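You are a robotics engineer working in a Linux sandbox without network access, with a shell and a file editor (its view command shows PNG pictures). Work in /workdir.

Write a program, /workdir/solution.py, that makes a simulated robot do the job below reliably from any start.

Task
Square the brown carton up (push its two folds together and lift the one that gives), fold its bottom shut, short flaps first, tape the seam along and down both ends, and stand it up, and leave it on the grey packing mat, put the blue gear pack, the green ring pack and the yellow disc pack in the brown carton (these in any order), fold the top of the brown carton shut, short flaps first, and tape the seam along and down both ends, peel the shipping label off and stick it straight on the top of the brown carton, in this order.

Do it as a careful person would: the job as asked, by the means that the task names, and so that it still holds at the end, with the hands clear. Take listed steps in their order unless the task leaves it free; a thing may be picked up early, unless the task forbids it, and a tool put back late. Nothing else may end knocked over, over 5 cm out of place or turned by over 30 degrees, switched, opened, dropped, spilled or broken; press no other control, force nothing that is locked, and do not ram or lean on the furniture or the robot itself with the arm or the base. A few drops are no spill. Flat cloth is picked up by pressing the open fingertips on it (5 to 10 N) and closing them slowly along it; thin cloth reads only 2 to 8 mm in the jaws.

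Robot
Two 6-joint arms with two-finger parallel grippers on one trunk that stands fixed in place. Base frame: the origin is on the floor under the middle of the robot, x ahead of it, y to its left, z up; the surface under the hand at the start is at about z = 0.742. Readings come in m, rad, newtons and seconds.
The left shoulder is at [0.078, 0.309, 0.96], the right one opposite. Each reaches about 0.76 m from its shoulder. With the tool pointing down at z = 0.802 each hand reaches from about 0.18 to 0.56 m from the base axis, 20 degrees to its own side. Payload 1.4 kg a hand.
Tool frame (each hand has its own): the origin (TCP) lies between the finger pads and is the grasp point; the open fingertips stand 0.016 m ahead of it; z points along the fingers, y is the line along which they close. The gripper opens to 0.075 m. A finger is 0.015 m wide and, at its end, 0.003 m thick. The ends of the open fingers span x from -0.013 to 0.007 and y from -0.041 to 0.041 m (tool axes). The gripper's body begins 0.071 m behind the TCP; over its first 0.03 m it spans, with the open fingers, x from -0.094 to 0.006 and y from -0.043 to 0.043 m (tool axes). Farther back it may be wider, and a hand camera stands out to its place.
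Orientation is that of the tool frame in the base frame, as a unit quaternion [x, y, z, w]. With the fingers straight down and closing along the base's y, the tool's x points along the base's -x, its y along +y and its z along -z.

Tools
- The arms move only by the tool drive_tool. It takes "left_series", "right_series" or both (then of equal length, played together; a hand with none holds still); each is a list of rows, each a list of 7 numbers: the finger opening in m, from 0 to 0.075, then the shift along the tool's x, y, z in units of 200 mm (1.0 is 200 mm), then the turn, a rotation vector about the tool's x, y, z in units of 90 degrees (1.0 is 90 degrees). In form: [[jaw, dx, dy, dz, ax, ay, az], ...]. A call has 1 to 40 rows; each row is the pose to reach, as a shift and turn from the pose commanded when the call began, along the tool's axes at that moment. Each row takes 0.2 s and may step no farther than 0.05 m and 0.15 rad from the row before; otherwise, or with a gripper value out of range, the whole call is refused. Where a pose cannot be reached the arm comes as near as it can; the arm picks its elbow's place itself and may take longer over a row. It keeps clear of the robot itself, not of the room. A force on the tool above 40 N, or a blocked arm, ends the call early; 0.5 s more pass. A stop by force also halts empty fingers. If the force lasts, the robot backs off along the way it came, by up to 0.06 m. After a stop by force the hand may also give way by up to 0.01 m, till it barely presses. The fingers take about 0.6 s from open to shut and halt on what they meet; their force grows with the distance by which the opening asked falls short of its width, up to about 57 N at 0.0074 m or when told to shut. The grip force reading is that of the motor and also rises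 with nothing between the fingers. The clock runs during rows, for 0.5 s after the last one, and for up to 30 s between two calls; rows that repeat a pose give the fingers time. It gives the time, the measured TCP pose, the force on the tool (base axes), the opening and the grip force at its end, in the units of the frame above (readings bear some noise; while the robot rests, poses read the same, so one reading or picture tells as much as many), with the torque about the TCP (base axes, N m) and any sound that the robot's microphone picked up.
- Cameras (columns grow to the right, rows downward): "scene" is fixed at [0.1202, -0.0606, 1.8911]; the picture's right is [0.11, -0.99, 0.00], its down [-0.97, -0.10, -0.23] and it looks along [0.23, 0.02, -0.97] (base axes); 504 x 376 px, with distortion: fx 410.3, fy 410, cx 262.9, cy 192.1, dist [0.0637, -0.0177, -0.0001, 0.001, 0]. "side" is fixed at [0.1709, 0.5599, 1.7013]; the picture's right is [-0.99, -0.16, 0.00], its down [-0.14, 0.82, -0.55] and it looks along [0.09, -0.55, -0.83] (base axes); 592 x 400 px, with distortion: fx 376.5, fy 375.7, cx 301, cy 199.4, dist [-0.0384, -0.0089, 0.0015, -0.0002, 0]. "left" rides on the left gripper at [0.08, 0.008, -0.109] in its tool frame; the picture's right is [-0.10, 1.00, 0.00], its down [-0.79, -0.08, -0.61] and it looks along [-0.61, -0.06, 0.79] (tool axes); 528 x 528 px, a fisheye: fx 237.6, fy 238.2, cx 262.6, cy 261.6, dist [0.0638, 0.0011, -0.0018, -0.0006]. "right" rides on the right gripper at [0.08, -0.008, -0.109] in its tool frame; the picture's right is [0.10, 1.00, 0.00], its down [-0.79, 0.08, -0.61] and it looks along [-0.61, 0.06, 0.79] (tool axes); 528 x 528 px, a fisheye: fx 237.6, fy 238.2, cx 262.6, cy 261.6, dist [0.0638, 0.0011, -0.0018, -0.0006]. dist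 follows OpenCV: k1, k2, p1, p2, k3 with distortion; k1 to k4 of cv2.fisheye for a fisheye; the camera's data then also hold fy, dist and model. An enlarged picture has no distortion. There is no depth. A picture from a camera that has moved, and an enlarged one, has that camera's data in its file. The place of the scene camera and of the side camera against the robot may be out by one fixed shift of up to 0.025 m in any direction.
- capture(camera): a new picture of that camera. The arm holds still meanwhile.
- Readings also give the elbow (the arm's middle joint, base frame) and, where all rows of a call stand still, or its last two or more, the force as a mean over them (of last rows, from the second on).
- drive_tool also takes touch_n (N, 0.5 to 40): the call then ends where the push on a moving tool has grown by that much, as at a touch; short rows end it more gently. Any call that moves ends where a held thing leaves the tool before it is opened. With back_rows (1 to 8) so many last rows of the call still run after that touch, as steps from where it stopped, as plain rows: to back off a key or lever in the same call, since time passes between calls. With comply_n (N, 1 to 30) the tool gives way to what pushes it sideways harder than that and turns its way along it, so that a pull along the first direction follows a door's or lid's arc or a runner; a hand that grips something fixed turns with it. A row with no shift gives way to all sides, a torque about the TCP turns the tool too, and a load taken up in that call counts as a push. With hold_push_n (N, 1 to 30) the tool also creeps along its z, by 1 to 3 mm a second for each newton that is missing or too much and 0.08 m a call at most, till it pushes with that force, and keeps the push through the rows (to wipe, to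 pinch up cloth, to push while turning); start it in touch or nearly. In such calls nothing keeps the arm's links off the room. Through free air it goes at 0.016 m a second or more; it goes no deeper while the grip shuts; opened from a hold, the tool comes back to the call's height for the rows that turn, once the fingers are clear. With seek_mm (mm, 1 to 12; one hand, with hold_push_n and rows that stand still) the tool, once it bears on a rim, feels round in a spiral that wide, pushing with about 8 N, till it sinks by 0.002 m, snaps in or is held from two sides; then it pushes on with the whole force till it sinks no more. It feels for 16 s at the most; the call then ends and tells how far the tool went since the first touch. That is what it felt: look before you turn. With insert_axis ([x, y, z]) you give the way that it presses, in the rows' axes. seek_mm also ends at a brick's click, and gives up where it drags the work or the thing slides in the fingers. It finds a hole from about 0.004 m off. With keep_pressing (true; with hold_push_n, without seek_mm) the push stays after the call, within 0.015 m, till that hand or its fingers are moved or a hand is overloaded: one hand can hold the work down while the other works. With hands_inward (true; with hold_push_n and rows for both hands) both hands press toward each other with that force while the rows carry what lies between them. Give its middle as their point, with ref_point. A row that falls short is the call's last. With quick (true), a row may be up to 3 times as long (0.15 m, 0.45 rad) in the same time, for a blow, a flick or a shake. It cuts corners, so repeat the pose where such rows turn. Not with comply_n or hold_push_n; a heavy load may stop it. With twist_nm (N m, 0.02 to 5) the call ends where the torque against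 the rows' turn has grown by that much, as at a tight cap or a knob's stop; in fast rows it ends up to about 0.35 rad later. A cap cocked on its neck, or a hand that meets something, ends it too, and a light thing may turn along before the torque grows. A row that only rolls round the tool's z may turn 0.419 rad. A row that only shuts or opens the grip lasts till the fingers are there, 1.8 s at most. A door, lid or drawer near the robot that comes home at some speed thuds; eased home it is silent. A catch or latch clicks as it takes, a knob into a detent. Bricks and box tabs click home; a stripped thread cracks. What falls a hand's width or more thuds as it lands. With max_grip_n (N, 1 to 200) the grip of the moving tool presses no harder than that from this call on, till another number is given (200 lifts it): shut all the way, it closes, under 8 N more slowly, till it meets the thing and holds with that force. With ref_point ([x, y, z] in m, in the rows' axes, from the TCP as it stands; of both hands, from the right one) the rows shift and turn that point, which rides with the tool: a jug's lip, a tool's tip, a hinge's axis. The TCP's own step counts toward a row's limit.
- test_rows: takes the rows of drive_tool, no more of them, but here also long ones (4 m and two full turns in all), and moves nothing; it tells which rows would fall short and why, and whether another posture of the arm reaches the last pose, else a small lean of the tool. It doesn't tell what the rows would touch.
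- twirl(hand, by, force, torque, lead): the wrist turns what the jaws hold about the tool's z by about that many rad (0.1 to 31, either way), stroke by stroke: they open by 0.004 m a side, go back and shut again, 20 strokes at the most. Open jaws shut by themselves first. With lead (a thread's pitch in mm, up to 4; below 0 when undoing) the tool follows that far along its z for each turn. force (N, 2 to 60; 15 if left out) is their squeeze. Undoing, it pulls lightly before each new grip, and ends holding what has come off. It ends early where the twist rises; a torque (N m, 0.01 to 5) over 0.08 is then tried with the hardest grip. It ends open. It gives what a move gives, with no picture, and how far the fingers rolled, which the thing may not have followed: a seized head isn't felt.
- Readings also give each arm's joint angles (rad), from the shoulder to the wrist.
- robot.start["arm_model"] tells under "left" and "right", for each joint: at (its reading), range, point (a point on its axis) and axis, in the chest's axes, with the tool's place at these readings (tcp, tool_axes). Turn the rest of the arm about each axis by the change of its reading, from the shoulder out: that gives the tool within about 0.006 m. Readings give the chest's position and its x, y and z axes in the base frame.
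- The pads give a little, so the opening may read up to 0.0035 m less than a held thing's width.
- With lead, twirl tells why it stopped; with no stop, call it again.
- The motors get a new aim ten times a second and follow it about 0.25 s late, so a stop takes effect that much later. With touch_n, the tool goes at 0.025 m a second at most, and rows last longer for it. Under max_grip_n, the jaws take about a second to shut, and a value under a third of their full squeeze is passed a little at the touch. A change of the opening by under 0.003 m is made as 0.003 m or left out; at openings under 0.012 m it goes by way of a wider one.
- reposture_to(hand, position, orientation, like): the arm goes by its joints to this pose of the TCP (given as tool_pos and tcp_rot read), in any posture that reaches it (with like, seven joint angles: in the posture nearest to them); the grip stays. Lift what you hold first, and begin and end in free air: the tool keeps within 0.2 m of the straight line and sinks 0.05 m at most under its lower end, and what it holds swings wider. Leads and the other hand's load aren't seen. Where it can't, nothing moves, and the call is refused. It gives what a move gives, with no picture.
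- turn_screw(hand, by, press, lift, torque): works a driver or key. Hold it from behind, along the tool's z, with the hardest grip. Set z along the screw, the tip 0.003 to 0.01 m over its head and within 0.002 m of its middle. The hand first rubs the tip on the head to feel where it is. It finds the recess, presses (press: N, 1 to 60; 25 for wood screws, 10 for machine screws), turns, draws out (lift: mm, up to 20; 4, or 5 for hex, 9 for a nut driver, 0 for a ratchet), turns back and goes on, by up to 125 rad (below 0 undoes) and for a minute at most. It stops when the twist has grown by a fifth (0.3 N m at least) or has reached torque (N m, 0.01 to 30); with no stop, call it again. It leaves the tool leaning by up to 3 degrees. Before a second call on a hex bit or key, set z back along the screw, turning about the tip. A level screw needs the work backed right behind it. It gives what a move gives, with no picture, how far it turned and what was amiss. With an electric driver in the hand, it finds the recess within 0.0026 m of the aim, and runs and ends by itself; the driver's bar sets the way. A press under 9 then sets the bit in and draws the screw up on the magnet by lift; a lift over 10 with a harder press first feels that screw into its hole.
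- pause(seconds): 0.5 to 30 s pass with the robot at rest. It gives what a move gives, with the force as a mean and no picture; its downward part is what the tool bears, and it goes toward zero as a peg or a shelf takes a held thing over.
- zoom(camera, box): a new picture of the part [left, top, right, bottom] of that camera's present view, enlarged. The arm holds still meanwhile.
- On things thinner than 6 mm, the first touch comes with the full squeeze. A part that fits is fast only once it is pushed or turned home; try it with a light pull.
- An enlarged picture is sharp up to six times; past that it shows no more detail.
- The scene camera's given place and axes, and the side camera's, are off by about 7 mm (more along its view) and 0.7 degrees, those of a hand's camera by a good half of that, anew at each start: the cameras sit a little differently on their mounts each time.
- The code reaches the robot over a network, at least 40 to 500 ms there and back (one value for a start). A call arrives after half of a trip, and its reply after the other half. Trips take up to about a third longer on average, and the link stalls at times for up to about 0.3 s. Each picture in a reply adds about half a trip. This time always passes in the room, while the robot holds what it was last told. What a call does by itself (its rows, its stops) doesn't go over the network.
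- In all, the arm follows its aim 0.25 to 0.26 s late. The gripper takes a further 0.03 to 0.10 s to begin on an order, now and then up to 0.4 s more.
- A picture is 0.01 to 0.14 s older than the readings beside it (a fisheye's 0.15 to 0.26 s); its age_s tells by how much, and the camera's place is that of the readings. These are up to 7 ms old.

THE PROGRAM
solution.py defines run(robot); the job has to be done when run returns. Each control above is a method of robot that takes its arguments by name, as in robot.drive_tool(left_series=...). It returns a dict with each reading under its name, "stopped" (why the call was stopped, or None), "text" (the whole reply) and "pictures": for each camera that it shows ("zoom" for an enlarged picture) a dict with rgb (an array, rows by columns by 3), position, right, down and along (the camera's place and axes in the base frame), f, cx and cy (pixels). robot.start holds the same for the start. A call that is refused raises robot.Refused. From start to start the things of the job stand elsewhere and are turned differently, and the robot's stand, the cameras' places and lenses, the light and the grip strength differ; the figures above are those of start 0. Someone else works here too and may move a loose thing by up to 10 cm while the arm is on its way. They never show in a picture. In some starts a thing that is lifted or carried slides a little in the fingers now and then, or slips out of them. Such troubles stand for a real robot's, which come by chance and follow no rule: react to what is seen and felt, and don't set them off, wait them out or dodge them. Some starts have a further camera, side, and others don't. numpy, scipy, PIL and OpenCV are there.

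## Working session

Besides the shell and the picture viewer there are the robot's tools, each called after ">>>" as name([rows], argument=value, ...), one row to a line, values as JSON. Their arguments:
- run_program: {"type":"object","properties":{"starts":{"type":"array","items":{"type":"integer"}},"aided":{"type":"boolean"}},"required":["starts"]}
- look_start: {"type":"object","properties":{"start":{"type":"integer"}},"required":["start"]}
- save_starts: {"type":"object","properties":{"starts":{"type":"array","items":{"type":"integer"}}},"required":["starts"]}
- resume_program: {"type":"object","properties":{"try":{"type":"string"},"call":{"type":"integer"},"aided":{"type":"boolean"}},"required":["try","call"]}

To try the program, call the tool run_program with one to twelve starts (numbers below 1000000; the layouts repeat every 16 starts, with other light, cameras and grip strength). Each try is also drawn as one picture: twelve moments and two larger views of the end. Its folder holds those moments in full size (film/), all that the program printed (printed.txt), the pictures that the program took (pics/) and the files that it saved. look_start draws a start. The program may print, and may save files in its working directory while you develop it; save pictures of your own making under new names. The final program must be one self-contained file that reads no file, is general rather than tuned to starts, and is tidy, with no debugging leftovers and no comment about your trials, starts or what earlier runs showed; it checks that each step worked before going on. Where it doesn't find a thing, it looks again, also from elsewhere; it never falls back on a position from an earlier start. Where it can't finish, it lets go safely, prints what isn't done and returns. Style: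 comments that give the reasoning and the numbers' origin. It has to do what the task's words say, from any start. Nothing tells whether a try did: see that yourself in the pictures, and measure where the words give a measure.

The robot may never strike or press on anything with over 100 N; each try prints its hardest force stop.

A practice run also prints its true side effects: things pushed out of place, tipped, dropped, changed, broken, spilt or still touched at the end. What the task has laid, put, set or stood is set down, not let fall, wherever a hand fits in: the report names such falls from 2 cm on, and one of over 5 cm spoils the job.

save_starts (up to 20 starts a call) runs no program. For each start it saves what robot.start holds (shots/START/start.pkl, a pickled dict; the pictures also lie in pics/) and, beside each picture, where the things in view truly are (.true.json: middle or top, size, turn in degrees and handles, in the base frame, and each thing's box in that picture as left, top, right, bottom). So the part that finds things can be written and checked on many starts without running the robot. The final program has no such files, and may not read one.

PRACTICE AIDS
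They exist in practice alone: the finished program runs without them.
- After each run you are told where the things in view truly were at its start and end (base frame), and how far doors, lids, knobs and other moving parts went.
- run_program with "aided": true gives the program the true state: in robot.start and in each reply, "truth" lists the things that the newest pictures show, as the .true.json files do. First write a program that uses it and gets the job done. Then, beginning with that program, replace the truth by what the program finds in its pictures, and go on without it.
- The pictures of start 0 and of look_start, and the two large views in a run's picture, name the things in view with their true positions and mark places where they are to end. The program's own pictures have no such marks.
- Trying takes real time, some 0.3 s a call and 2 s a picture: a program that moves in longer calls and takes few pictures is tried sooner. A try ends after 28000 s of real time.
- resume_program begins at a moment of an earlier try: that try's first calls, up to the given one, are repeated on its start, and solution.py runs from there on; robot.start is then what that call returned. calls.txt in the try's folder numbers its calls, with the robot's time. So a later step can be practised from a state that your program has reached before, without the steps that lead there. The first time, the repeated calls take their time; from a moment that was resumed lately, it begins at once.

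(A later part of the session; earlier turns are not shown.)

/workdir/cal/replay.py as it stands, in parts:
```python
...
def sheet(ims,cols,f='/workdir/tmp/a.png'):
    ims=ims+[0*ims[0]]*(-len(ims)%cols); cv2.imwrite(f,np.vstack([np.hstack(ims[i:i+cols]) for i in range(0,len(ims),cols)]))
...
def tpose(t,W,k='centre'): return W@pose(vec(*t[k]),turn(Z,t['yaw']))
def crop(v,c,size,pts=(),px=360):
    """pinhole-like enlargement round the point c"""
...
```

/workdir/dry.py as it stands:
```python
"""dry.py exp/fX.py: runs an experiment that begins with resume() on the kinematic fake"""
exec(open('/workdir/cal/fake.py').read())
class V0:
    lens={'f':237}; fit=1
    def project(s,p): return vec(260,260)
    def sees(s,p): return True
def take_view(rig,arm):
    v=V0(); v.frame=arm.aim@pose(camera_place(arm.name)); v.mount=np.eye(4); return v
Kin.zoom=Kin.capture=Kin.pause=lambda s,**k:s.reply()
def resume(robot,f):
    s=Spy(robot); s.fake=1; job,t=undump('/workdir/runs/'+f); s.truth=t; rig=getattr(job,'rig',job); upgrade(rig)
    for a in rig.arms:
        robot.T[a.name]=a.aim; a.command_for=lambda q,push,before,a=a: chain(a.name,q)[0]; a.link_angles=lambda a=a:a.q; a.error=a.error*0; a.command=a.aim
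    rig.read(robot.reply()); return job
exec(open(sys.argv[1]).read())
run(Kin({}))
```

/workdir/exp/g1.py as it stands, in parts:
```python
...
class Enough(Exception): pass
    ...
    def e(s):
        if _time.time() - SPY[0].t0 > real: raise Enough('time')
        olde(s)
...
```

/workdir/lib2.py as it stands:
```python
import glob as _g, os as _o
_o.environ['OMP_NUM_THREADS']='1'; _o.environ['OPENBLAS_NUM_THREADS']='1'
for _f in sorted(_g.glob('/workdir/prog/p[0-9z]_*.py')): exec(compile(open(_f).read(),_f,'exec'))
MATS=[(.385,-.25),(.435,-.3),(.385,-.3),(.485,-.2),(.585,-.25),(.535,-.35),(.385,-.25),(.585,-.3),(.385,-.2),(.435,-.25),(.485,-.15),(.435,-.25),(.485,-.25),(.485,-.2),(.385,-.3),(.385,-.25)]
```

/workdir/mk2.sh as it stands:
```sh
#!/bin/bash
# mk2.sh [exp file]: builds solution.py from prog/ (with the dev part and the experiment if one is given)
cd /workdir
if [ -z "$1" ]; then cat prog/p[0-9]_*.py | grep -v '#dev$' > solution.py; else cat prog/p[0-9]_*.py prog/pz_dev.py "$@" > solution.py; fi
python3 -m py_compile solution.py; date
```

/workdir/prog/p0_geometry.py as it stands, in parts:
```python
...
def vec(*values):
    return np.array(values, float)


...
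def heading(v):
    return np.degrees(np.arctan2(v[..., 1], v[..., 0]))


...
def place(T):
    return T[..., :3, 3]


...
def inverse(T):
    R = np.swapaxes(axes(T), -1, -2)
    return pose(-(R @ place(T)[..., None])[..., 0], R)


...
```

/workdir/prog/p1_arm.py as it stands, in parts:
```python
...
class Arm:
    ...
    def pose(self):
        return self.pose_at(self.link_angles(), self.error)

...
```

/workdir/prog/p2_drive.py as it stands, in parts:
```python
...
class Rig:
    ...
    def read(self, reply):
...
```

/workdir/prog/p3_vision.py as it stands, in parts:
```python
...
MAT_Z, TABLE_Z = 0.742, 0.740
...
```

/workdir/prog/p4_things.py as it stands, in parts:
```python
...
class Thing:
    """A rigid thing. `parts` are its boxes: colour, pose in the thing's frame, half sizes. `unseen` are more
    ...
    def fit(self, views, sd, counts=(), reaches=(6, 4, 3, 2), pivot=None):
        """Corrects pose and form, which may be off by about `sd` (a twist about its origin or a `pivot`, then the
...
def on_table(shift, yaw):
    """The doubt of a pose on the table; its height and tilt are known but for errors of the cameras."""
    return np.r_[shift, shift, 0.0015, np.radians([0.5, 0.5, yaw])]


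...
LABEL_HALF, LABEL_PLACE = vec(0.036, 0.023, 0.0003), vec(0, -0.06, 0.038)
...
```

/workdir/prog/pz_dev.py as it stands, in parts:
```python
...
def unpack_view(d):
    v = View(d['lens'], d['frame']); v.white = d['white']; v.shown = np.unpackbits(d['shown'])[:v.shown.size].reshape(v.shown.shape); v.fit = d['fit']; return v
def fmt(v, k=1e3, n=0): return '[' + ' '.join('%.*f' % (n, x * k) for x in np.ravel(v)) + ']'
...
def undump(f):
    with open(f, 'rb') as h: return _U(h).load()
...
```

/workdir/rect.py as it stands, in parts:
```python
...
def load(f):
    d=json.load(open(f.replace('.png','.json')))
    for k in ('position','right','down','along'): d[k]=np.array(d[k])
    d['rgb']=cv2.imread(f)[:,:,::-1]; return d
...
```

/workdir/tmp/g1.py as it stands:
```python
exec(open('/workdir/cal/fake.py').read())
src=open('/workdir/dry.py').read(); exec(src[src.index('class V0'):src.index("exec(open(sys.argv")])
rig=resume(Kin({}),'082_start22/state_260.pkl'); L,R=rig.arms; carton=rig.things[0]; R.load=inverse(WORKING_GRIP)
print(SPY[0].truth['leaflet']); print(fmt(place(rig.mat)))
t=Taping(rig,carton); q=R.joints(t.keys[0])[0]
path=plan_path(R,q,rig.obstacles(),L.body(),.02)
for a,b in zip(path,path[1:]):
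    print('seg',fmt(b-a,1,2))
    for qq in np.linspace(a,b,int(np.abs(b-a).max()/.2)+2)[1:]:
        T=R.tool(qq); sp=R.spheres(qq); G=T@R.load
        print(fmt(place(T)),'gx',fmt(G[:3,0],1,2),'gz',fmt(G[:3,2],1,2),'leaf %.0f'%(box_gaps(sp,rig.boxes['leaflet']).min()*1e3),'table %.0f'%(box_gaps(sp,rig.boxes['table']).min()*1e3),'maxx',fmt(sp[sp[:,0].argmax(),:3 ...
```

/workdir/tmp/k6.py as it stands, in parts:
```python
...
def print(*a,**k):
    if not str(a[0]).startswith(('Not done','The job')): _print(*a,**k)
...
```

```bash
cd /workdir && cat cal/replay.py; python3 - <<'E'
import json,glob
for f in sorted(glob.glob('shots/1[045]/pics/*scene*.true.json'))[:3]:
    d=json.load(open(f))
    for t in (d if isinstance(d,list) else d.get('things',d)):
        if 'label' in t['name'] or 'feeder' in t['name'] or 'dispenser' in t['name']: print(f,t)
E
grep -n "feeder\|label\|white" runs/107_start9[045]/log.txt runs/107_start8[01579]/log.txt| cut -c1-190 | head -90
```

```text
exec(open('/workdir/lib2.py').read())
import sys,time
class Fake:
    class Refused(Exception): pass
    def __init__(s): s.start=dict(left_tool_pos=[.27,.45,.97],right_tool_pos=[.22,-.52,.97],**{h+k:v for h in('left','right') for k,v in(('_tcp_rot',[0,1,0,0]),('_finger_gap',.075),('_ft_force',[0,0,0]))}); s.r0=dict(s.start)
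    def set(s,e):
        h=e['h']; s.r=dict(s.r0,pictures={h:e['pic']}); s.r[h+'_tool_pos']=place(e['T']); s.r[h+'_tcp_rot']=Rotation.from_matrix(axes(e['T'])).as_quat(); s.r[h+'_finger_gap']=e['gap']
    def capture(s,camera): return s.r
def overlay(v,pts=(),sc=.6):
    o=np.ascontiguousarray(v.lens['rgb'][...,::-1]).copy(); o[v.shown==0]=o[v.shown==0]//2+np.uint8([60,0,60])
    for P,c in pts:
        for p in v.project(P): cv2.circle(o,(int(round(p[0])),int(round(p[1]))),1,c,-1)
    return cv2.resize(o,None,fx=sc,fy=sc,interpolation=cv2.INTER_AREA)
def sheet(ims,cols,f='/workdir/tmp/a.png'):
    ims=ims+[0*ims[0]]*(-len(ims)%cols); cv2.imwrite(f,np.vstack([np.hstack(ims[i:i+cols]) for i in range(0,len(ims),cols)]))
def load_run(f):
    d=pickle.load(open(f,'rb')); vs=[unpack_view(v) for v in d['views']]
    W=d['mat']@pose(-vec(*d['truth']['grey packing mat']['top']))   # truth -> model world
    return vs,d['truth'],W,d['mat']
RUNS=sorted(glob.glob('/workdir/runs/06[01]_start*/views.pkl'))
def tpose(t,W,k='centre'): return W@pose(vec(*t[k]),turn(Z,t['yaw']))
def crop(v,c,size,pts=(),px=360):
    """pinhole-like enlargement round the point c"""
    d=unit(c-place(v.frame)); r=unit(np.cross(d,Z)+1e-6); dn=np.cross(d,r); g=(np.arange(px)/px-.5)*size
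    P=c+g[None,:,None]*r+g[:,None,None]*dn; uv=v.project(P).astype(np.float32)
    o=cv2.remap(np.ascontiguousarray(v.lens['rgb'][...,::-1]),uv,None,cv2.INTER_CUBIC); m=v.sample(v.shown,uv)==0; o[m]=o[m]//2+np.uint8([40,0,40])
    e=place(v.frame); D=norm(c-e)
    for Q,col in pts:
        if len(Q)==0: continue
        w=Q-e; w=w*(D/(w@d))[:,None]
        for a,b in zip((w@r/size+.5)*px,(w@dn/size+.5)*px):
            if abs(a)<5000 and abs(b)<5000: cv2.circle(o,(int(round(a)),int(round(b))),1,col,-1)
    return o
def best_views(vs,c,n): return sorted([v for v in vs if v.sees(c[None])[0]],key=lambda v:norm(place(v.frame)-c))[:n]
def outl(t,v):
    F=t.frames(np.r_[np.zeros(6),t.form]); part,local,*_=t.outline(v,F); return np.einsum("nij,nj->ni",axes(F)[part],local)+place(F)[part]
shots/10/pics/000_scene.true.json {'name': 'shipping label', 'centre': [0.655, 0.084, 0.815], 'size': [0.072, 0.046, 0.0], 'yaw': -103.0, 'tilt': 0, 'foot_top_z': [0.815, 0.816], 'box': [348, 140, 376, 168]}
shots/14/pics/000_scene.true.json {'name': 'shipping label', 'centre': [0.527, -0.027, 0.815], 'size': [0.072, 0.046, 0.0], 'yaw': -61.0, 'tilt': 0, 'foot_top_z': [0.815, 0.816], 'box': [157, 191, 185, 223]}
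shots/15/pics/000_scene.true.json {'name': 'shipping label', 'centre': [0.585, -0.022, 0.815], 'size': [0.072, 0.046, 0.0], 'yaw': -65.0, 'tilt': 0, 'foot_top_z': [0.815, 0.816], 'box': [170, 230, 188, 256]}
runs/107_start90/log.txt:1:   found carton 0.91 gun 0.85 feeder 0.72 green pack 1.00 blue pack 0.96 yellow pack 0.98
runs/107_start90/log.txt:280:   white area 0.00
runs/107_start90/log.txt:287:  saw 695 feeder 0.55 [718 70 777] yaw -102.7 [] moved [1 -2 -0] [-0.4 -0.1 -0.1]
runs/107_start90/log.txt:288:  saw 698 feeder 0.63 [717 70 777] yaw -103.8 [] moved [-1 -0 0] [-0.0 0.2 -1.1]
runs/107_start90/log.txt:290:Trouble with the step 'stick the label on': a move was cut short (stopped in row 1 (left hand): the force on the tool passed its limit at 40 N (the readings are 
runs/107_start90/log.txt:291:   white area 0.00
runs/107_start90/log.txt:300:Trouble with the step 'stick the label on': the feeder is not to be seen.
runs/107_start90/log.txt:301:   white area 0.00
runs/107_start90/log.txt:310:Trouble with the step 'stick the label on': the feeder is not to be seen.
runs/107_start90/log.txt:311:   white area 0.00
runs/107_start90/log.txt:318:  saw 769 feeder 0.57 [731 69 775] yaw 77.1 [] moved [14 -2 -2] [-1.2 -0.2 -179.1]
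runs/107_start90/log.txt:319:   plan l peel the label -14.80 [-19 75 45 -1 -0 1] 3:reach
runs/107_start90/log.txt:320:   plan r peel the label -7.88 [-20 -75 80 177 -180 -1] 3:reach
runs/107_start90/log.txt:321:Trouble with the step 'stick the label on': the right hand has no room to peel the label.
runs/107_start90/log.txt:322:   white area 0.00
runs/107_start90/log.txt:329:  saw 790 feeder 0.57 [730 68 775] yaw 77.1 [] moved [-0 -0 0] [0.1 0.2 0.0]
runs/107_start90/log.txt:330:   plan l peel the label -14.82 [-19 75 45 -1 135 -133] 3:reach
runs/107_start90/log.txt:331:   plan r peel the label -7.86 [-20 -75 80 253 1 -1] 3:reach
runs/107_start90/log.txt:332:Trouble with the step 'stick the label on': the right hand has no room to peel the label.
runs/107_start90/log.txt:333:Not done: stick the label on; leave the carton on the mat; put the gun back
runs/107_start94/log.txt:1:   found carton 0.77 gun 0.78 feeder 0.50 green pack 0.86 blue pack 0.85 yellow pack 0.80
runs/107_start94/log.txt:299:   white area 0.00
runs/107_start94/log.txt:304:  saw 684 feeder 0.65 [585 -8 774] yaw -61.2 [] moved [-6 -9 -3] [0.1 1.1 -1.2]
runs/107_start94/log.txt:305:   plan l peel the label -0.53 [-0 -3 64 -170 -1 -0] 1:carton3#57=-9 3:reach
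runs/107_start94/log.txt:306:  saw 687 feeder 0.43 [588 -7 775] yaw -61.2 [] moved [3 1 1] [0.1 -0.0 0.0]
runs/107_start94/log.txt:307:   label gap 0.0
runs/107_start94/log.txt:311:   plan l press the label 0.28 [-70 39 130] 0:arm19#12 1:arm18#13
runs/107_start94/log.txt:314:   white area 0.00
runs/107_start94/log.txt:323:  saw 737 feeder 0.54 [593 -1 774] yaw 118.5 [] moved [5 6 -1] [1.2 0.0 179.7]
runs/107_start94/log.txt:324:   plan l peel the label -0.46 [-10 75 73 -1 -256 -1] 0:j6-
runs/107_start94/log.txt:325:   plan r peel the label -10.24 [20 -75 45 1 -0 11] 3:reach
runs/107_start94/log.txt:326:Trouble with the step 'stick the label on': the right hand has no room to peel the label.
runs/107_start94/log.txt:327:   white area 0.00
runs/107_start94/log.txt:334:  saw 752 feeder 0.53 [586 -9 774] yaw -61.3 [] moved [-7 -8 -1] [-0.4 0.2 -179.7]
runs/107_start94/log.txt:335:   plan l peel the label -0.51 [-13 -1 59 -1 1 -237] 1:carton3#53=-8 3:reach
runs/107_start94/log.txt:336:  saw 755 feeder 0.56 [596 -1 774] yaw -61.4 [] moved [11 8 1] [-0.0 -0.1 -0.1]
runs/107_start94/log.txt:337:Trouble with the step 'stick the label on': the feeder is no longer where it was.
runs/107_start94/log.txt:338:   white area 0.00
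runs/107_start94/log.txt:347:Trouble with the step 'stick the label on': the feeder is not to be seen.
runs/107_start94/log.txt:348:   white area 0.00
runs/107_start94/log.txt:357:  saw 802 feeder 0.65 [594 -0 775] yaw 118.3 [] moved [8 9 1] [0.9 -0.5 179.6]
runs/107_start94/log.txt:358:   plan l peel the label -0.48 [2 75 74 -71 1 -1] 0:j6- 4:reach
runs/107_start94/log.txt:359:   plan r peel the label -10.33 [20 -75 45 1 70 -0] 3:reach
runs/107_start94/log.txt:360:Trouble with the step 'stick the label on': the right hand has no room to peel the label.
runs/107_start94/log.txt:361:Not done: stick the label on; leave the carton on the mat; put the gun back
runs/107_start95/log.txt:1:   found carton 0.76 gun 0.79 feeder 0.63 green pack 0.97 blue pack 0.94 yellow pack 0.75
runs/107_start95/log.txt:298:   white area 0.00
runs/107_start95/log.txt:303:  saw 621 feeder 0.65 [642 -3 773] yaw -66.1 [] moved [8 -4 -4] [0.3 -0.0 -0.9]
runs/107_start95/log.txt:304:   plan l peel the label 0.14 [3 -24 61 254 -1 -0] 0:j6+ 1:carton3#23=2 3:j6+
runs/107_start95/log.txt:305:  saw 624 feeder 0.13 [642 1 774] yaw -66.3 [] moved [-0 4 1] [-0.0 -0.0 -0.2]
runs/107_start95/log.txt:306:Trouble with the step 'stick the label on': the feeder is no longer where it was.
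runs/107_start95/log.txt:307:   white area 0.00
runs/107_start95/log.txt:312:  saw 634 feeder 0.66 [530 -785 777] yaw -91.4 [] moved [-112 -782 4] [-0.2 -0.3 -25.2]
runs/107_start95/log.txt:313:   plan l peel the label -17.89 [-20 -54 80 1 180 1] 1:reach
runs/107_start95/log.txt:314:  saw 637 feeder 0.00 [530 -785 777] yaw -91.4 [] moved [0 0 0] [0.0 0.0 0.0]
runs/107_start95/log.txt:315:Trouble with the step 'stick the label on': the feeder is no longer where it was.
runs/107_start95/log.txt:316:   white area 0.00
runs/107_start95/log.txt:319:Trouble with the step 'stick the label on': the left camera finds no place to look from.
runs/107_start95/log.txt:320:   white area 0.00
runs/107_start95/log.txt:323:Trouble with the step 'stick the label on': the left camera finds no place to look from.
runs/107_start95/log.txt:324:   white area 0.00
runs/107_start95/log.txt:327:Trouble with the step 'stick the label on': the left camera finds no place to look from.
runs/107_start95/log.txt:328:Not done: stick the label on; leave the carton on the mat; put the gun back
runs/107_start80/log.txt:1:   found carton 0.72 gun 0.81 feeder 0.69 green pack 0.86 blue pack 0.92 yellow pack 0.66
runs/107_start80/log.txt:297:   white area 0.00
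runs/107_start80/log.txt:302:  saw 691 feeder 0.61 [555 98 774] yaw -120.7 [] moved [-7 -11 0] [-0.1 -0.3 -0.3]
runs/107_start80/log.txt:303:  saw 694 feeder 0.80 [557 101 777] yaw -120.9 [] moved [2 3 2] [0.0 0.1 -0.2]
runs/107_start80/log.txt:304:   label gap 0.0002
runs/107_start80/log.txt:311:   white area 0.98
runs/107_start80/log.txt:314:== stick the label on at call 728, t 1562, real 2424
runs/107_start81/log.txt:1:   found carton 0.87 gun 0.80 feeder 0.66 green pack 0.89 blue pack 0.73 yellow pack 0.70
runs/107_start81/log.txt:317:   white area 0.00
runs/107_start81/log.txt:323:  saw 748 feeder 0.56 [590 8 778] yaw -90.8 [] moved [1 -3 1] [-0.4 0.2 -1.2]
runs/107_start81/log.txt:324:  saw 751 feeder 0.68 [590 9 778] yaw -90.2 [] moved [0 2 -1] [-0.0 -0.5 0.6]
runs/107_start81/log.txt:325:   label gap 0.0002
runs/107_start81/log.txt:331:   white area 0.97
runs/107_start81/log.txt:334:== stick the label on at call 785, t 1802, real 2667
runs/107_start85/log.txt:1:   found carton 0.90 gun 0.80 feeder 0.69 green pack 0.98 blue pack 0.85 yellow pack 0.87
runs/107_start85/log.txt:379:   white area 0.00
runs/107_start85/log.txt:384:  saw 846 feeder 0.68 [690 -44 777] yaw -90.1 [] moved [-1 -4 0] [-0.1 0.2 0.1]
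runs/107_start85/log.txt:385:  saw 849 feeder 0.63 [690 -41 778] yaw -90.3 [] moved [0 3 2] [0.1 -0.3 -0.1]
runs/107_start85/log.txt:386:   label gap 0.0004
runs/107_start85/log.txt:393:   white area 0.98
runs/107_start85/log.txt:396:== stick the label on at call 883, t 1981, real 3199
runs/107_start87/log.txt:1:   found carton 0.79 gun 0.88 feeder 0.67 green pack 0.93 blue pack 0.96 yellow pack 0.86
runs/107_start87/log.txt:328:   white area 0.00
runs/107_start87/log.txt:333:  saw 841 feeder 0.58 [809 14 775] yaw -85.0 [] moved [-13 -4 -2] [0.0 0.7 -2.2]
runs/107_start87/log.txt:334:  saw 844 feeder 0.42 [806 15 775] yaw -85.0 [] moved [-2 1 -1] [-0.1 -0.0 -0.1]
runs/107_start87/log.txt:335:   label gap 0.0
runs/107_start87/log.txt:343:   white area 0.98
```

```bash
cd /workdir && cat > tmp/e4.py <<'E'
exec(open('/workdir/cal/replay.py').read())
SPY[0]=None
ims=[]
for f in sys.argv[1:]:
    d=undump('/workdir/runs/'+f+'.pkl'); c=d['thing']
    for v in map(unpack_view,d['views']):
        o=crop(v,place(c.pose),.24,[],px=400)
        o=np.uint8(255*(o/255.)**.55)
        ims.append(o)
sheet(ims,4)
E
./mk2.sh exp/g1.py >/dev/null; python3 tmp/e4.py 107_start90/look_{695,698} 107_start94/look_{684,687} 107_start80/look_{691,694} 107_start85/look_{846,849} 107_start81/look_{748,751} 107_start87/look_{841,844}
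```

```text
(no output)
```

View /workdir/tmp/a.png

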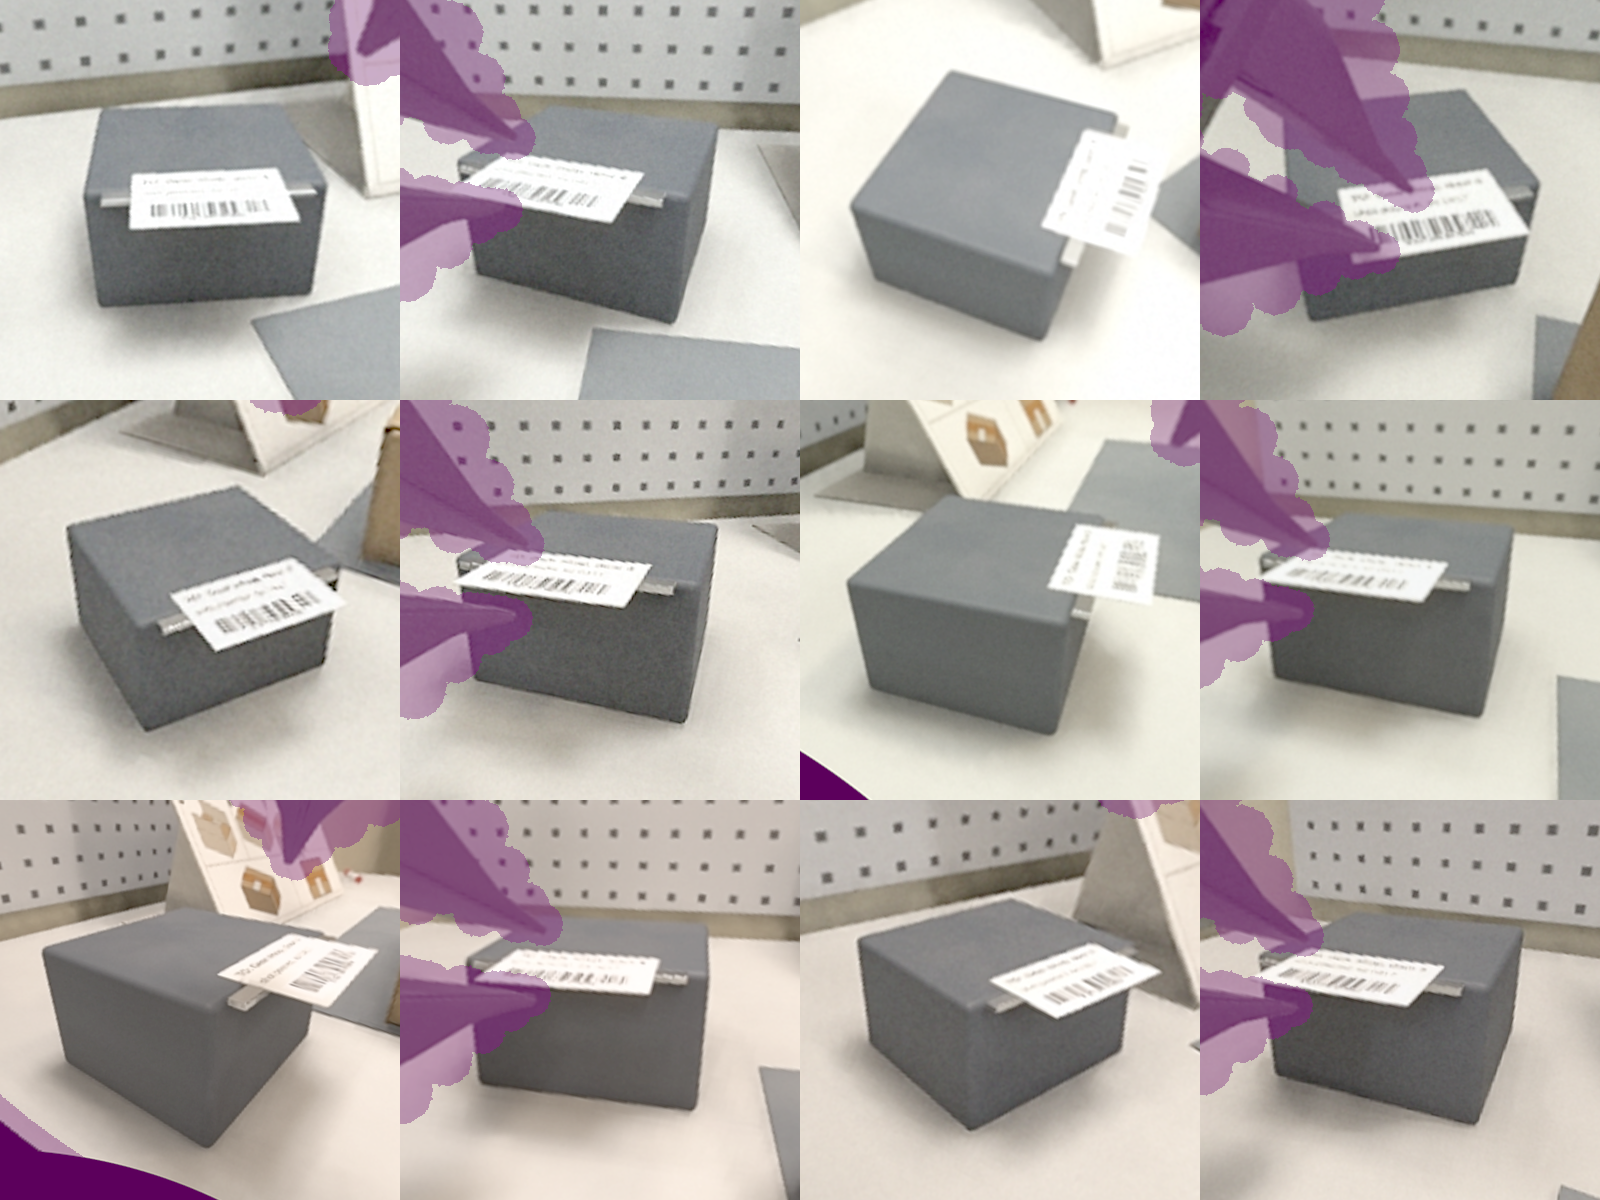

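```bash
cd /workdir && cat > tmp/e5.py <<'E'
exec(open('/workdir/cal/replay.py').read())
SPY[0]=None
L=[]
for r in sorted(glob.glob('/workdir/runs/107_start*')):
    ks=[l.split()[1] for l in open(r+'/log.txt') if ' feeder 0' in l and 'saw' in l][:2]
    for k in ks:
        d=undump(r+'/look_%s.pkl'%k)
        if 'start95' in r and k=='624': continue
        W=d['mat']@pose(-vec(*d['truth']['grey packing mat']['top']))
        L.append((r[-2:]+':'+k,[unpack_view(v) for v in d['views']],d['thing'].pose@pose(LABEL_PLACE),tpose(d['truth']['shipping label'],W)))
def trial(hx,hy,hz,ly,lz,show=False):
    s=[];e=[]
    for n,vs,lab,tr in L:
        t=Thing('feeder',[("dark", pose((0,0,0)), vec(hx,hy,hz)), ("white", pose((0,ly,lz)), LABEL_HALF)],TABLE_Z+hz,.004)
        t.pose=tr@pose((0,-ly,-lz))
        t.fit(vs,on_table(.008,4),reaches=(10,7,5,3,2)); s.append(t.share); E=inverse(tr)@t.pose@pose((0,ly,lz)); e.append(np.r_[place(E)*1e3,heading(E[:3,0])])
        if show: print(n,'%.2f'%t.share,fmt(e[-1],1,1))
    print(hx,hy,hz,ly,lz,'share %.3f min %.2f'%(np.mean(s),min(s)),'mean',fmt(np.mean(e,0),1,1),'sd',fmt(np.std(e,0),1,1))
if __name__=='__main__':
    trial(.06,.059,.0375,-.06,.038)
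    for hy in (.05,.0525,.055,.057):
        for dl in (.003,.006,.009): trial(.06,hy,.0375,-hy-dl,.038)
E
python3 tmp/e5.py
```

```text
0.06 0.059 0.0375 -0.06 0.038 share 0.617 min 0.38 mean [1.3 2.6 -0.7 0.0] sd [1.9 2.5 1.5 0.4]
0.06 0.05 0.0375 -0.053000000000000005 0.038 share 0.453 min 0.28 mean [0.2 2.7 0.4 0.2] sd [2.2 4.2 1.5 1.4]
0.06 0.05 0.0375 -0.056 0.038 share 0.570 min 0.28 mean [0.2 4.6 -0.6 0.3] sd [1.7 3.5 1.7 1.4]
0.06 0.05 0.0375 -0.059000000000000004 0.038 share 0.632 min 0.33 mean [-0.3 2.8 0.2 0.2] sd [2.5 2.6 1.4 0.7]
0.06 0.0525 0.0375 -0.0555 0.038 share 0.545 min 0.28 mean [-0.1 2.9 0.5 -0.1] sd [1.6 4.4 1.6 1.3]
0.06 0.0525 0.0375 -0.058499999999999996 0.038 share 0.633 min 0.33 mean [-0.2 4.9 -0.4 0.5] sd [2.0 3.3 1.7 1.2]
0.06 0.0525 0.0375 -0.0615 0.038 share 0.706 min 0.47 mean [0.4 3.1 0.1 0.4] sd [1.1 2.0 1.4 0.9]
0.06 0.055 0.0375 -0.058 0.038 share 0.593 min 0.36 mean [0.6 3.1 0.3 0.2] sd [1.7 5.0 1.7 1.1]
0.06 0.055 0.0375 -0.061 0.038 share 0.647 min 0.43 mean [0.7 4.7 -0.5 0.2] sd [2.2 4.3 1.7 0.6]
0.06 0.055 0.0375 -0.064 0.038 share 0.706 min 0.49 mean [1.4 4.4 -1.5 0.2] sd [2.3 2.7 1.5 0.4]
0.06 0.057 0.0375 -0.060000000000000005 0.038 share 0.611 min 0.42 mean [1.0 2.8 -0.1 -0.1] sd [1.5 3.9 1.6 0.6]
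0.06 0.057 0.0375 -0.063 0.038 share 0.643 min 0.39 mean [0.9 4.5 -1.1 0.1] sd [2.2 4.7 1.6 0.4]
0.06 0.057 0.0375 -0.066 0.038 share 0.626 min 0.38 mean [1.5 4.0 -1.6 0.3] sd [3.0 3.6 1.1 0.5]
```

```bash
cd /workdir && cat > tmp/e6.py <<'E'
__name__='x'
exec(open('/workdir/tmp/e5.py').read())
for hy in (.05,.0525,.055):
    for dl in (.011,.013,.015): trial(.06,hy,.0375,-hy-dl,.038)
for hx in (.056,.058,.062): trial(hx,.0525,.0375,-.064,.038)
for hz in (.035,.036,.037): trial(.06,.0525,hz,-.064,.0755-hz)
E
python3 tmp/e6.py
```

```text
0.06 0.05 0.0375 -0.061 0.038 share 0.633 min 0.40 mean [-0.2 1.2 1.1 0.4] sd [1.6 2.5 0.9 1.0]
0.06 0.05 0.0375 -0.063 0.038 share 0.632 min 0.46 mean [0.4 -0.1 1.6 0.2] sd [1.4 2.7 1.0 1.0]
0.06 0.05 0.0375 -0.065 0.038 share 0.623 min 0.43 mean [0.7 -0.4 1.5 0.1] sd [1.6 2.9 1.5 0.7]
0.06 0.0525 0.0375 -0.0635 0.038 share 0.712 min 0.52 mean [0.4 1.5 0.8 0.1] sd [0.8 1.6 1.1 0.4]
0.06 0.0525 0.0375 -0.0655 0.038 share 0.723 min 0.50 mean [0.7 0.0 1.0 -0.1] sd [1.1 1.9 1.4 0.5]
0.06 0.0525 0.0375 -0.0675 0.038 share 0.669 min 0.43 mean [1.2 -0.8 1.0 0.1] sd [1.7 2.0 1.7 0.5]
0.06 0.055 0.0375 -0.066 0.038 share 0.682 min 0.40 mean [1.3 2.5 -1.0 0.1] sd [2.3 2.8 1.4 0.3]
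0.06 0.055 0.0375 -0.068 0.038 share 0.678 min 0.36 mean [1.5 0.9 -0.3 0.1] sd [2.3 2.5 1.7 0.4]
0.06 0.055 0.0375 -0.07 0.038 share 0.625 min 0.28 mean [0.8 -0.1 0.5 0.2] sd [1.9 2.1 1.6 0.5]
0.056 0.0525 0.0375 -0.064 0.038 share 0.649 min 0.47 mean [0.0 0.4 1.6 0.3] sd [1.9 1.9 0.9 0.6]
0.058 0.0525 0.0375 -0.064 0.038 share 0.738 min 0.53 mean [0.3 0.3 1.4 0.4] sd [1.1 2.1 0.9 0.5]
0.062 0.0525 0.0375 -0.064 0.038 share 0.641 min 0.49 mean [0.9 1.5 0.5 -0.5] sd [1.3 1.8 1.0 0.6]
0.06 0.0525 0.035 -0.064 0.040499999999999994 share 0.547 min 0.43 mean [0.3 0.5 1.6 -0.3] sd [0.6 2.7 0.9 0.6]
0.06 0.0525 0.036 -0.064 0.0395 share 0.686 min 0.49 mean [0.5 0.5 1.4 -0.2] sd [0.7 2.4 1.0 0.4]
0.06 0.0525 0.037 -0.064 0.0385 share 0.739 min 0.53 mean [0.5 0.6 1.1 -0.0] sd [0.8 1.6 1.3 0.5]
```

```bash
cd /workdir && cat > tmp/e6.py <<'E'
__name__='x'
exec(open('/workdir/tmp/e5.py').read())
for hx in (.0585,.059,.0595):
  for hy,ly in ((.052,-.0645),(.053,-.065),(.054,-.066),(.053,-.066)): trial(hx,hy,.037,ly,.0385)
trial(.059,.053,.037,-.065,.0385,True)
E
python3 tmp/e6.py; sed -n 1,140p prog/p3_vision.py
```

```text
0.0585 0.052 0.037 -0.0645 0.0385 share 0.717 min 0.48 mean [0.5 -0.3 1.7 0.1] sd [1.2 2.7 0.8 0.4]
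0.0585 0.053 0.037 -0.065 0.0385 share 0.761 min 0.57 mean [0.4 -0.4 1.7 0.1] sd [0.9 1.9 1.0 0.4]
0.0585 0.054 0.037 -0.066 0.0385 share 0.750 min 0.55 mean [0.7 -0.3 1.4 0.2] sd [1.1 2.1 1.0 0.4]
0.0585 0.053 0.037 -0.066 0.0385 share 0.751 min 0.56 mean [0.4 -1.1 1.9 0.1] sd [1.0 1.9 1.2 0.4]
0.059 0.052 0.037 -0.0645 0.0385 share 0.745 min 0.59 mean [0.4 -0.5 1.8 0.1] sd [1.0 1.9 1.2 0.4]
0.059 0.053 0.037 -0.065 0.0385 share 0.765 min 0.58 mean [0.5 -0.1 1.5 0.1] sd [0.8 1.7 1.2 0.4]
0.059 0.054 0.037 -0.066 0.0385 share 0.749 min 0.56 mean [0.9 0.0 1.0 0.1] sd [1.1 2.0 1.2 0.4]
0.059 0.053 0.037 -0.066 0.0385 share 0.756 min 0.56 mean [0.7 -0.8 1.6 0.0] sd [1.0 1.9 1.4 0.4]
0.0595 0.052 0.037 -0.0645 0.0385 share 0.732 min 0.57 mean [0.7 -0.2 1.4 0.1] sd [1.1 2.2 1.3 0.4]
0.0595 0.053 0.037 -0.065 0.0385 share 0.762 min 0.57 mean [0.7 0.1 1.2 0.0] sd [0.9 1.7 1.3 0.4]
0.0595 0.054 0.037 -0.066 0.0385 share 0.748 min 0.55 mean [1.1 0.3 0.7 0.1] sd [1.2 1.9 1.4 0.4]
0.0595 0.053 0.037 -0.066 0.0385 share 0.759 min 0.53 mean [0.8 -0.6 1.4 -0.1] sd [1.2 1.8 1.6 0.4]
80:691 0.72 [1.2 0.1 2.1 0.2]
80:694 0.70 [1.2 0.6 1.8 0.1]
81:748 0.70 [0.1 -0.3 2.6 -0.5]
81:751 0.88 [1.1 -1.3 1.6 -0.1]
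84:940 0.76 [0.6 5.2 3.9 1.1]
84:943 0.80 [0.5 -1.3 1.6 0.5]
85:846 0.71 [2.2 0.4 1.3 -0.1]
85:849 0.76 [0.9 -1.7 2.2 0.4]
87:841 0.72 [-1.8 0.7 0.2 0.4]
87:844 0.58 [0.4 -3.3 -0.6 0.3]
89:737 0.68 [1.0 0.6 -0.8 0.3]
89:740 0.78 [0.6 -2.1 2.3 -0.3]
90:695 0.78 [-0.6 -1.5 2.2 0.2]
90:698 0.75 [-0.4 0.1 1.0 -0.3]
92:760 0.94 [-0.2 1.0 0.9 0.2]
92:763 0.93 [0.4 -0.2 1.6 0.2]
94:684 0.67 [1.0 1.2 -0.6 -0.3]
94:687 0.78 [0.6 0.2 3.2 -0.1]
95:621 0.88 [0.8 -0.9 1.3 -0.5]
0.059 0.053 0.037 -0.065 0.0385 share 0.765 min 0.58 mean [0.5 -0.1 1.5 0.1] sd [0.8 1.7 1.2 0.4]
# ---------------------------------------------------------------------------------------------------------
# Pictures, and fitting shapes to them
# ---------------------------------------------------------------------------------------------------------
# Colours are told by the logarithms of red / green and green / blue, less those of the white table. These
# keep their values through shadow, exposure and colour cast. The third range is the logarithm of the brightness
# against the picture's light parts. All were measured in hand pictures.
COLOURS = {"card": ((0.11, 0.34), (0.17, 0.56), (-2.4, 9)),
           "blue": ((-0.9, -0.17), (-0.9, -0.15), (-2.4, 9)),
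           "green": ((-1.0, -0.2), (0.05, 0.7), (-2.4, 9)),
           "yellow": ((-0.12, 0.3), (0.62, 2.0), (-2.4, 9)),
           "orange": ((0.32, 0.75), (0.55, 1.4), (-2.4, 9)),
           "red": ((0.55, 1.8), (-0.15, 0.5), (-2.4, 9)),
           "dark": ((-0.2, 0.1), (-0.25, 0.15), (-9, -0.72)),
           "white": ((-0.15, 0.15), (-0.2, 0.2), (-0.5, 9))}
MAT_TINT = vec(-0.04, -0.05)


class View:
    """A picture of a hand's fisheye camera, and where that camera truly stood."""

    def __init__(self, picture, frame):
        self.lens, self.frame = picture, frame
        self.rgb = cv2.GaussianBlur(picture["rgb"].astype(np.float32), (0, 0), 0.6)
        self.log = np.log(cv2.GaussianBlur(self.rgb, (0, 0), 0.7) + 2)
        self.white, self.masks = np.zeros(2), {}
        rows, columns = np.indices(self.rgb.shape[:2])
        self.shown = (np.hypot(columns - picture["cx"], rows - picture["cy"]) < 1.16 * picture["f"]).astype(np.uint8)
        self.light = np.percentile(self.log[self.shown > 0, 1], 92)

    def project(self, points):
        p = (points - place(self.frame)) @ axes(self.frame)
        off_axis = norm(p[..., :2]) + 1e-12
        angle = np.minimum(np.arctan2(off_axis, p[..., 2]), 1.7)
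        radius = angle * np.polyval([*self.lens["dist"][::-1], 1], angle ** 2)
        focal = vec(self.lens["f"], self.lens["fy"])
        return p[..., :2] * (radius / off_axis)[..., None] * focal + (self.lens["cx"], self.lens["cy"])

    @staticmethod
    def sample(image, pixels):
        """The image's values at any array of pixels; zero outside."""
        flat = pixels.reshape(-1, 2).astype(np.float32)
        grid = np.resize(flat, (len(flat) // 1024 + 1, 1024, 2))
        values = cv2.remap(image, grid, None, cv2.INTER_LINEAR)
        return values.reshape(-1, *image.shape[2:])[:len(flat)].reshape(pixels.shape[:-1] + image.shape[2:])

    def sees(self, points):
        return self.sample(self.shown, self.project(points)) > 0

    def hide(self, spheres):
        """Blanks an arm: its spheres, and the hulls of both fingers and of the gripper's body."""
        distance = norm(spheres[:, :3] - place(self.frame))
        pixels = self.project(spheres[:, :3]).astype(np.int32)
        for first, last in ((0, 28), (28, 56), (56, 71)):
            hull = cv2.convexHull(pixels[first:last])
            if self.lens["f"] * 1.6 > np.ptp(hull, axis=0).max() or distance[first:last].max() < 0.25:
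                cv2.fillConvexPoly(self.shown, hull, 0)
        for pixel, radius, away in zip(pixels, spheres[:, 3] + 0.004, distance):
            if away > 0.09:     # nearer ones are the camera and its stalk
                cv2.circle(self.shown, pixel.tolist(), int(self.lens["f"] * radius / away) + 2, 0, -1)

    def hide_box(self, frame, half):
        """Blanks a box, patch by patch of its top and its +x side, since straight lines are bent in the picture."""
        rim = np.array([(x, 0, 1) for x in np.linspace(-1, 1, 8)] + [(1, 0, -1)])
        pixels = self.project(carry(frame, half * (rim + np.linspace(-Y, Y, 20)[:, None])))
        for i, j in np.ndindex(19, 8):
            patch = pixels[i:i + 2, j:j + 2].reshape(4, 2)
            if norm(patch - (self.lens["cx"], self.lens["cy"])).min() < 1.3 * self.lens["f"]:
                cv2.fillConvexPoly(self.shown, cv2.convexHull(patch.astype(np.int32)), 0)

    def tint(self, log):
        return -np.diff(log, axis=-1) - self.white

    def coloured(self, log, colour, pale=False):
        """Which pixels have the colour. With `pale`, a strong colour may be washed out by its gloss."""
        low, high = np.transpose(COLOURS[colour])
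        if pale and colour not in ("card", "dark", "white"):
            low[:2], high[:2] = np.minimum(low, 0.4 * low)[:2], np.maximum(high, 0.4 * high)[:2]
        values = np.concatenate([self.tint(log), log.max(-1, keepdims=True) - self.light], -1)
        # An overexposed channel is in truth brighter than it reads, so a ratio may be larger, too.
        glare = np.concatenate([log[..., :2] > math.log(246), log[..., :1] > 9], -1) * np.maximum(low, 0) * 0.6
        return ((values > low - glare) & (values < high)).all(-1)

    def shows(self, points, colour):
        """+1 where a point's pixel has the colour, -1 where it hasn't, 0 where the picture can't tell."""
        if colour not in self.masks:
            mask = self.coloured(self.log, colour).astype(np.uint8) * self.shown
            if colour in ("blue", "green", "yellow"):       # the packs' white labels count as part of them
                mask = cv2.morphologyEx(mask, cv2.MORPH_CLOSE, np.ones((3, 3)))
                for contour in cv2.findContours(mask, cv2.RETR_EXTERNAL, cv2.CHAIN_APPROX_SIMPLE)[0]:
                    cv2.fillConvexPoly(mask, cv2.convexHull(contour), 1)
            self.masks[colour] = (2 * mask.astype(np.float32) - 1) * self.shown
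        return self.sample(self.masks[colour], self.project(points))

    def edges(self, points, along, outward, reach, accept):
        """Searches across the image of each edge point, `reach` pixels either way, for the nearest strong step
        whose colours inside and outside pass `accept`. Gives pixels, normals, and which were found."""
        pixels = self.project(points)
        tangent = unit(self.project(points + 0.001 * along) - pixels)
        normal = tangent[:, ::-1] * (-1, 1)
        normal *= np.sign(((self.project(points + 0.001 * outward) - pixels) * normal).sum(1))[:, None]
        offsets = np.arange(-reach - 3, reach + 3.1, 0.5)
        line = pixels[:, None] + offsets[:, None] * normal[:, None]
        rgb = sum(self.sample(self.rgb, line + k * tangent[:, None]) for k in (-1.5, 0, 1.5)) / 3
        log, shown = np.log(rgb + 2), self.sample(self.shown, line) > 0
        size = norm(rgb[:, 4:] - rgb[:, :-4])[:, 3:-3]
        before, here, after = size[:, :-2], size[:, 1:-1], size[:, 2:]
        contrast = here / (norm(rgb[:, 6:-6]) + 20)
        good = (here > before) & (here >= after) & (contrast > 0.04) & shown[:, :-12] & shown[:, 12:]
        good &= accept(log[:, 1:-11], log[:, 11:-1])
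        score = good * np.minimum(contrast, 0.15) * np.exp(-(offsets[6:-6] / reach) ** 2)
        pick = np.arange(len(points)), score.argmax(1)
        peak = (before[pick] - after[pick]) / (before[pick] - 2 * here[pick] + after[pick] - 1e-6)
        found = offsets[6:-6][pick[1]] + 0.25 * np.clip(peak, -1, 1)
        return pixels + found[:, None] * normal, normal, good[pick]


def search(score, mean, cov, counts, rng):
    """Cross-entropy search: draws guesses, keeps the best tenth and draws again round those."""
    best, spread = np.array([mean], float), cov
    for count in counts:
        guesses = best[rng.integers(0, len(best), count)] + rng.multivariate_normal(0 * mean, spread, count)
        guesses = np.vstack([best, guesses])
        doubt = ((guesses - mean) @ np.linalg.inv(cov) * (guesses - mean)).sum(1)
        best = guesses[np.argsort(0.002 * doubt - score(guesses))[:max(count // 25, 4)]]
        spread = 0.25 * spread + 0.3 * np.cov(best.T).reshape(cov.shape) * (len(best) > len(mean))
    return best[0]


def match(view, outline, frames, reach):
    """The edges found near an outline (part, place in it, pixel, normal), and the parts of all that were sought."""
    part, local, along, outward, accept = outline(view, frames)
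    points = np.einsum("nij,nj->ni", axes(frames)[part], local) + place(frames)[part]
    along, outward = (np.einsum("nij,nj->ni", axes(frames)[part], d) for d in (along, outward))
    pixels, normal, found = view.edges(points, along, outward, reach, accept)
    return (part[found], local[found], pixels[found], normal[found]), part[view.sees(points)]


def refine(views, frames, outline, x, mean, cov, reaches):
    """Fits the parameters x of a shape to edges, with shrinking reach (pixels). frames(x) gives the poses of its
    parts; outline(view, frames) its edge points in that view: part, place, direction and outward normal in the
```

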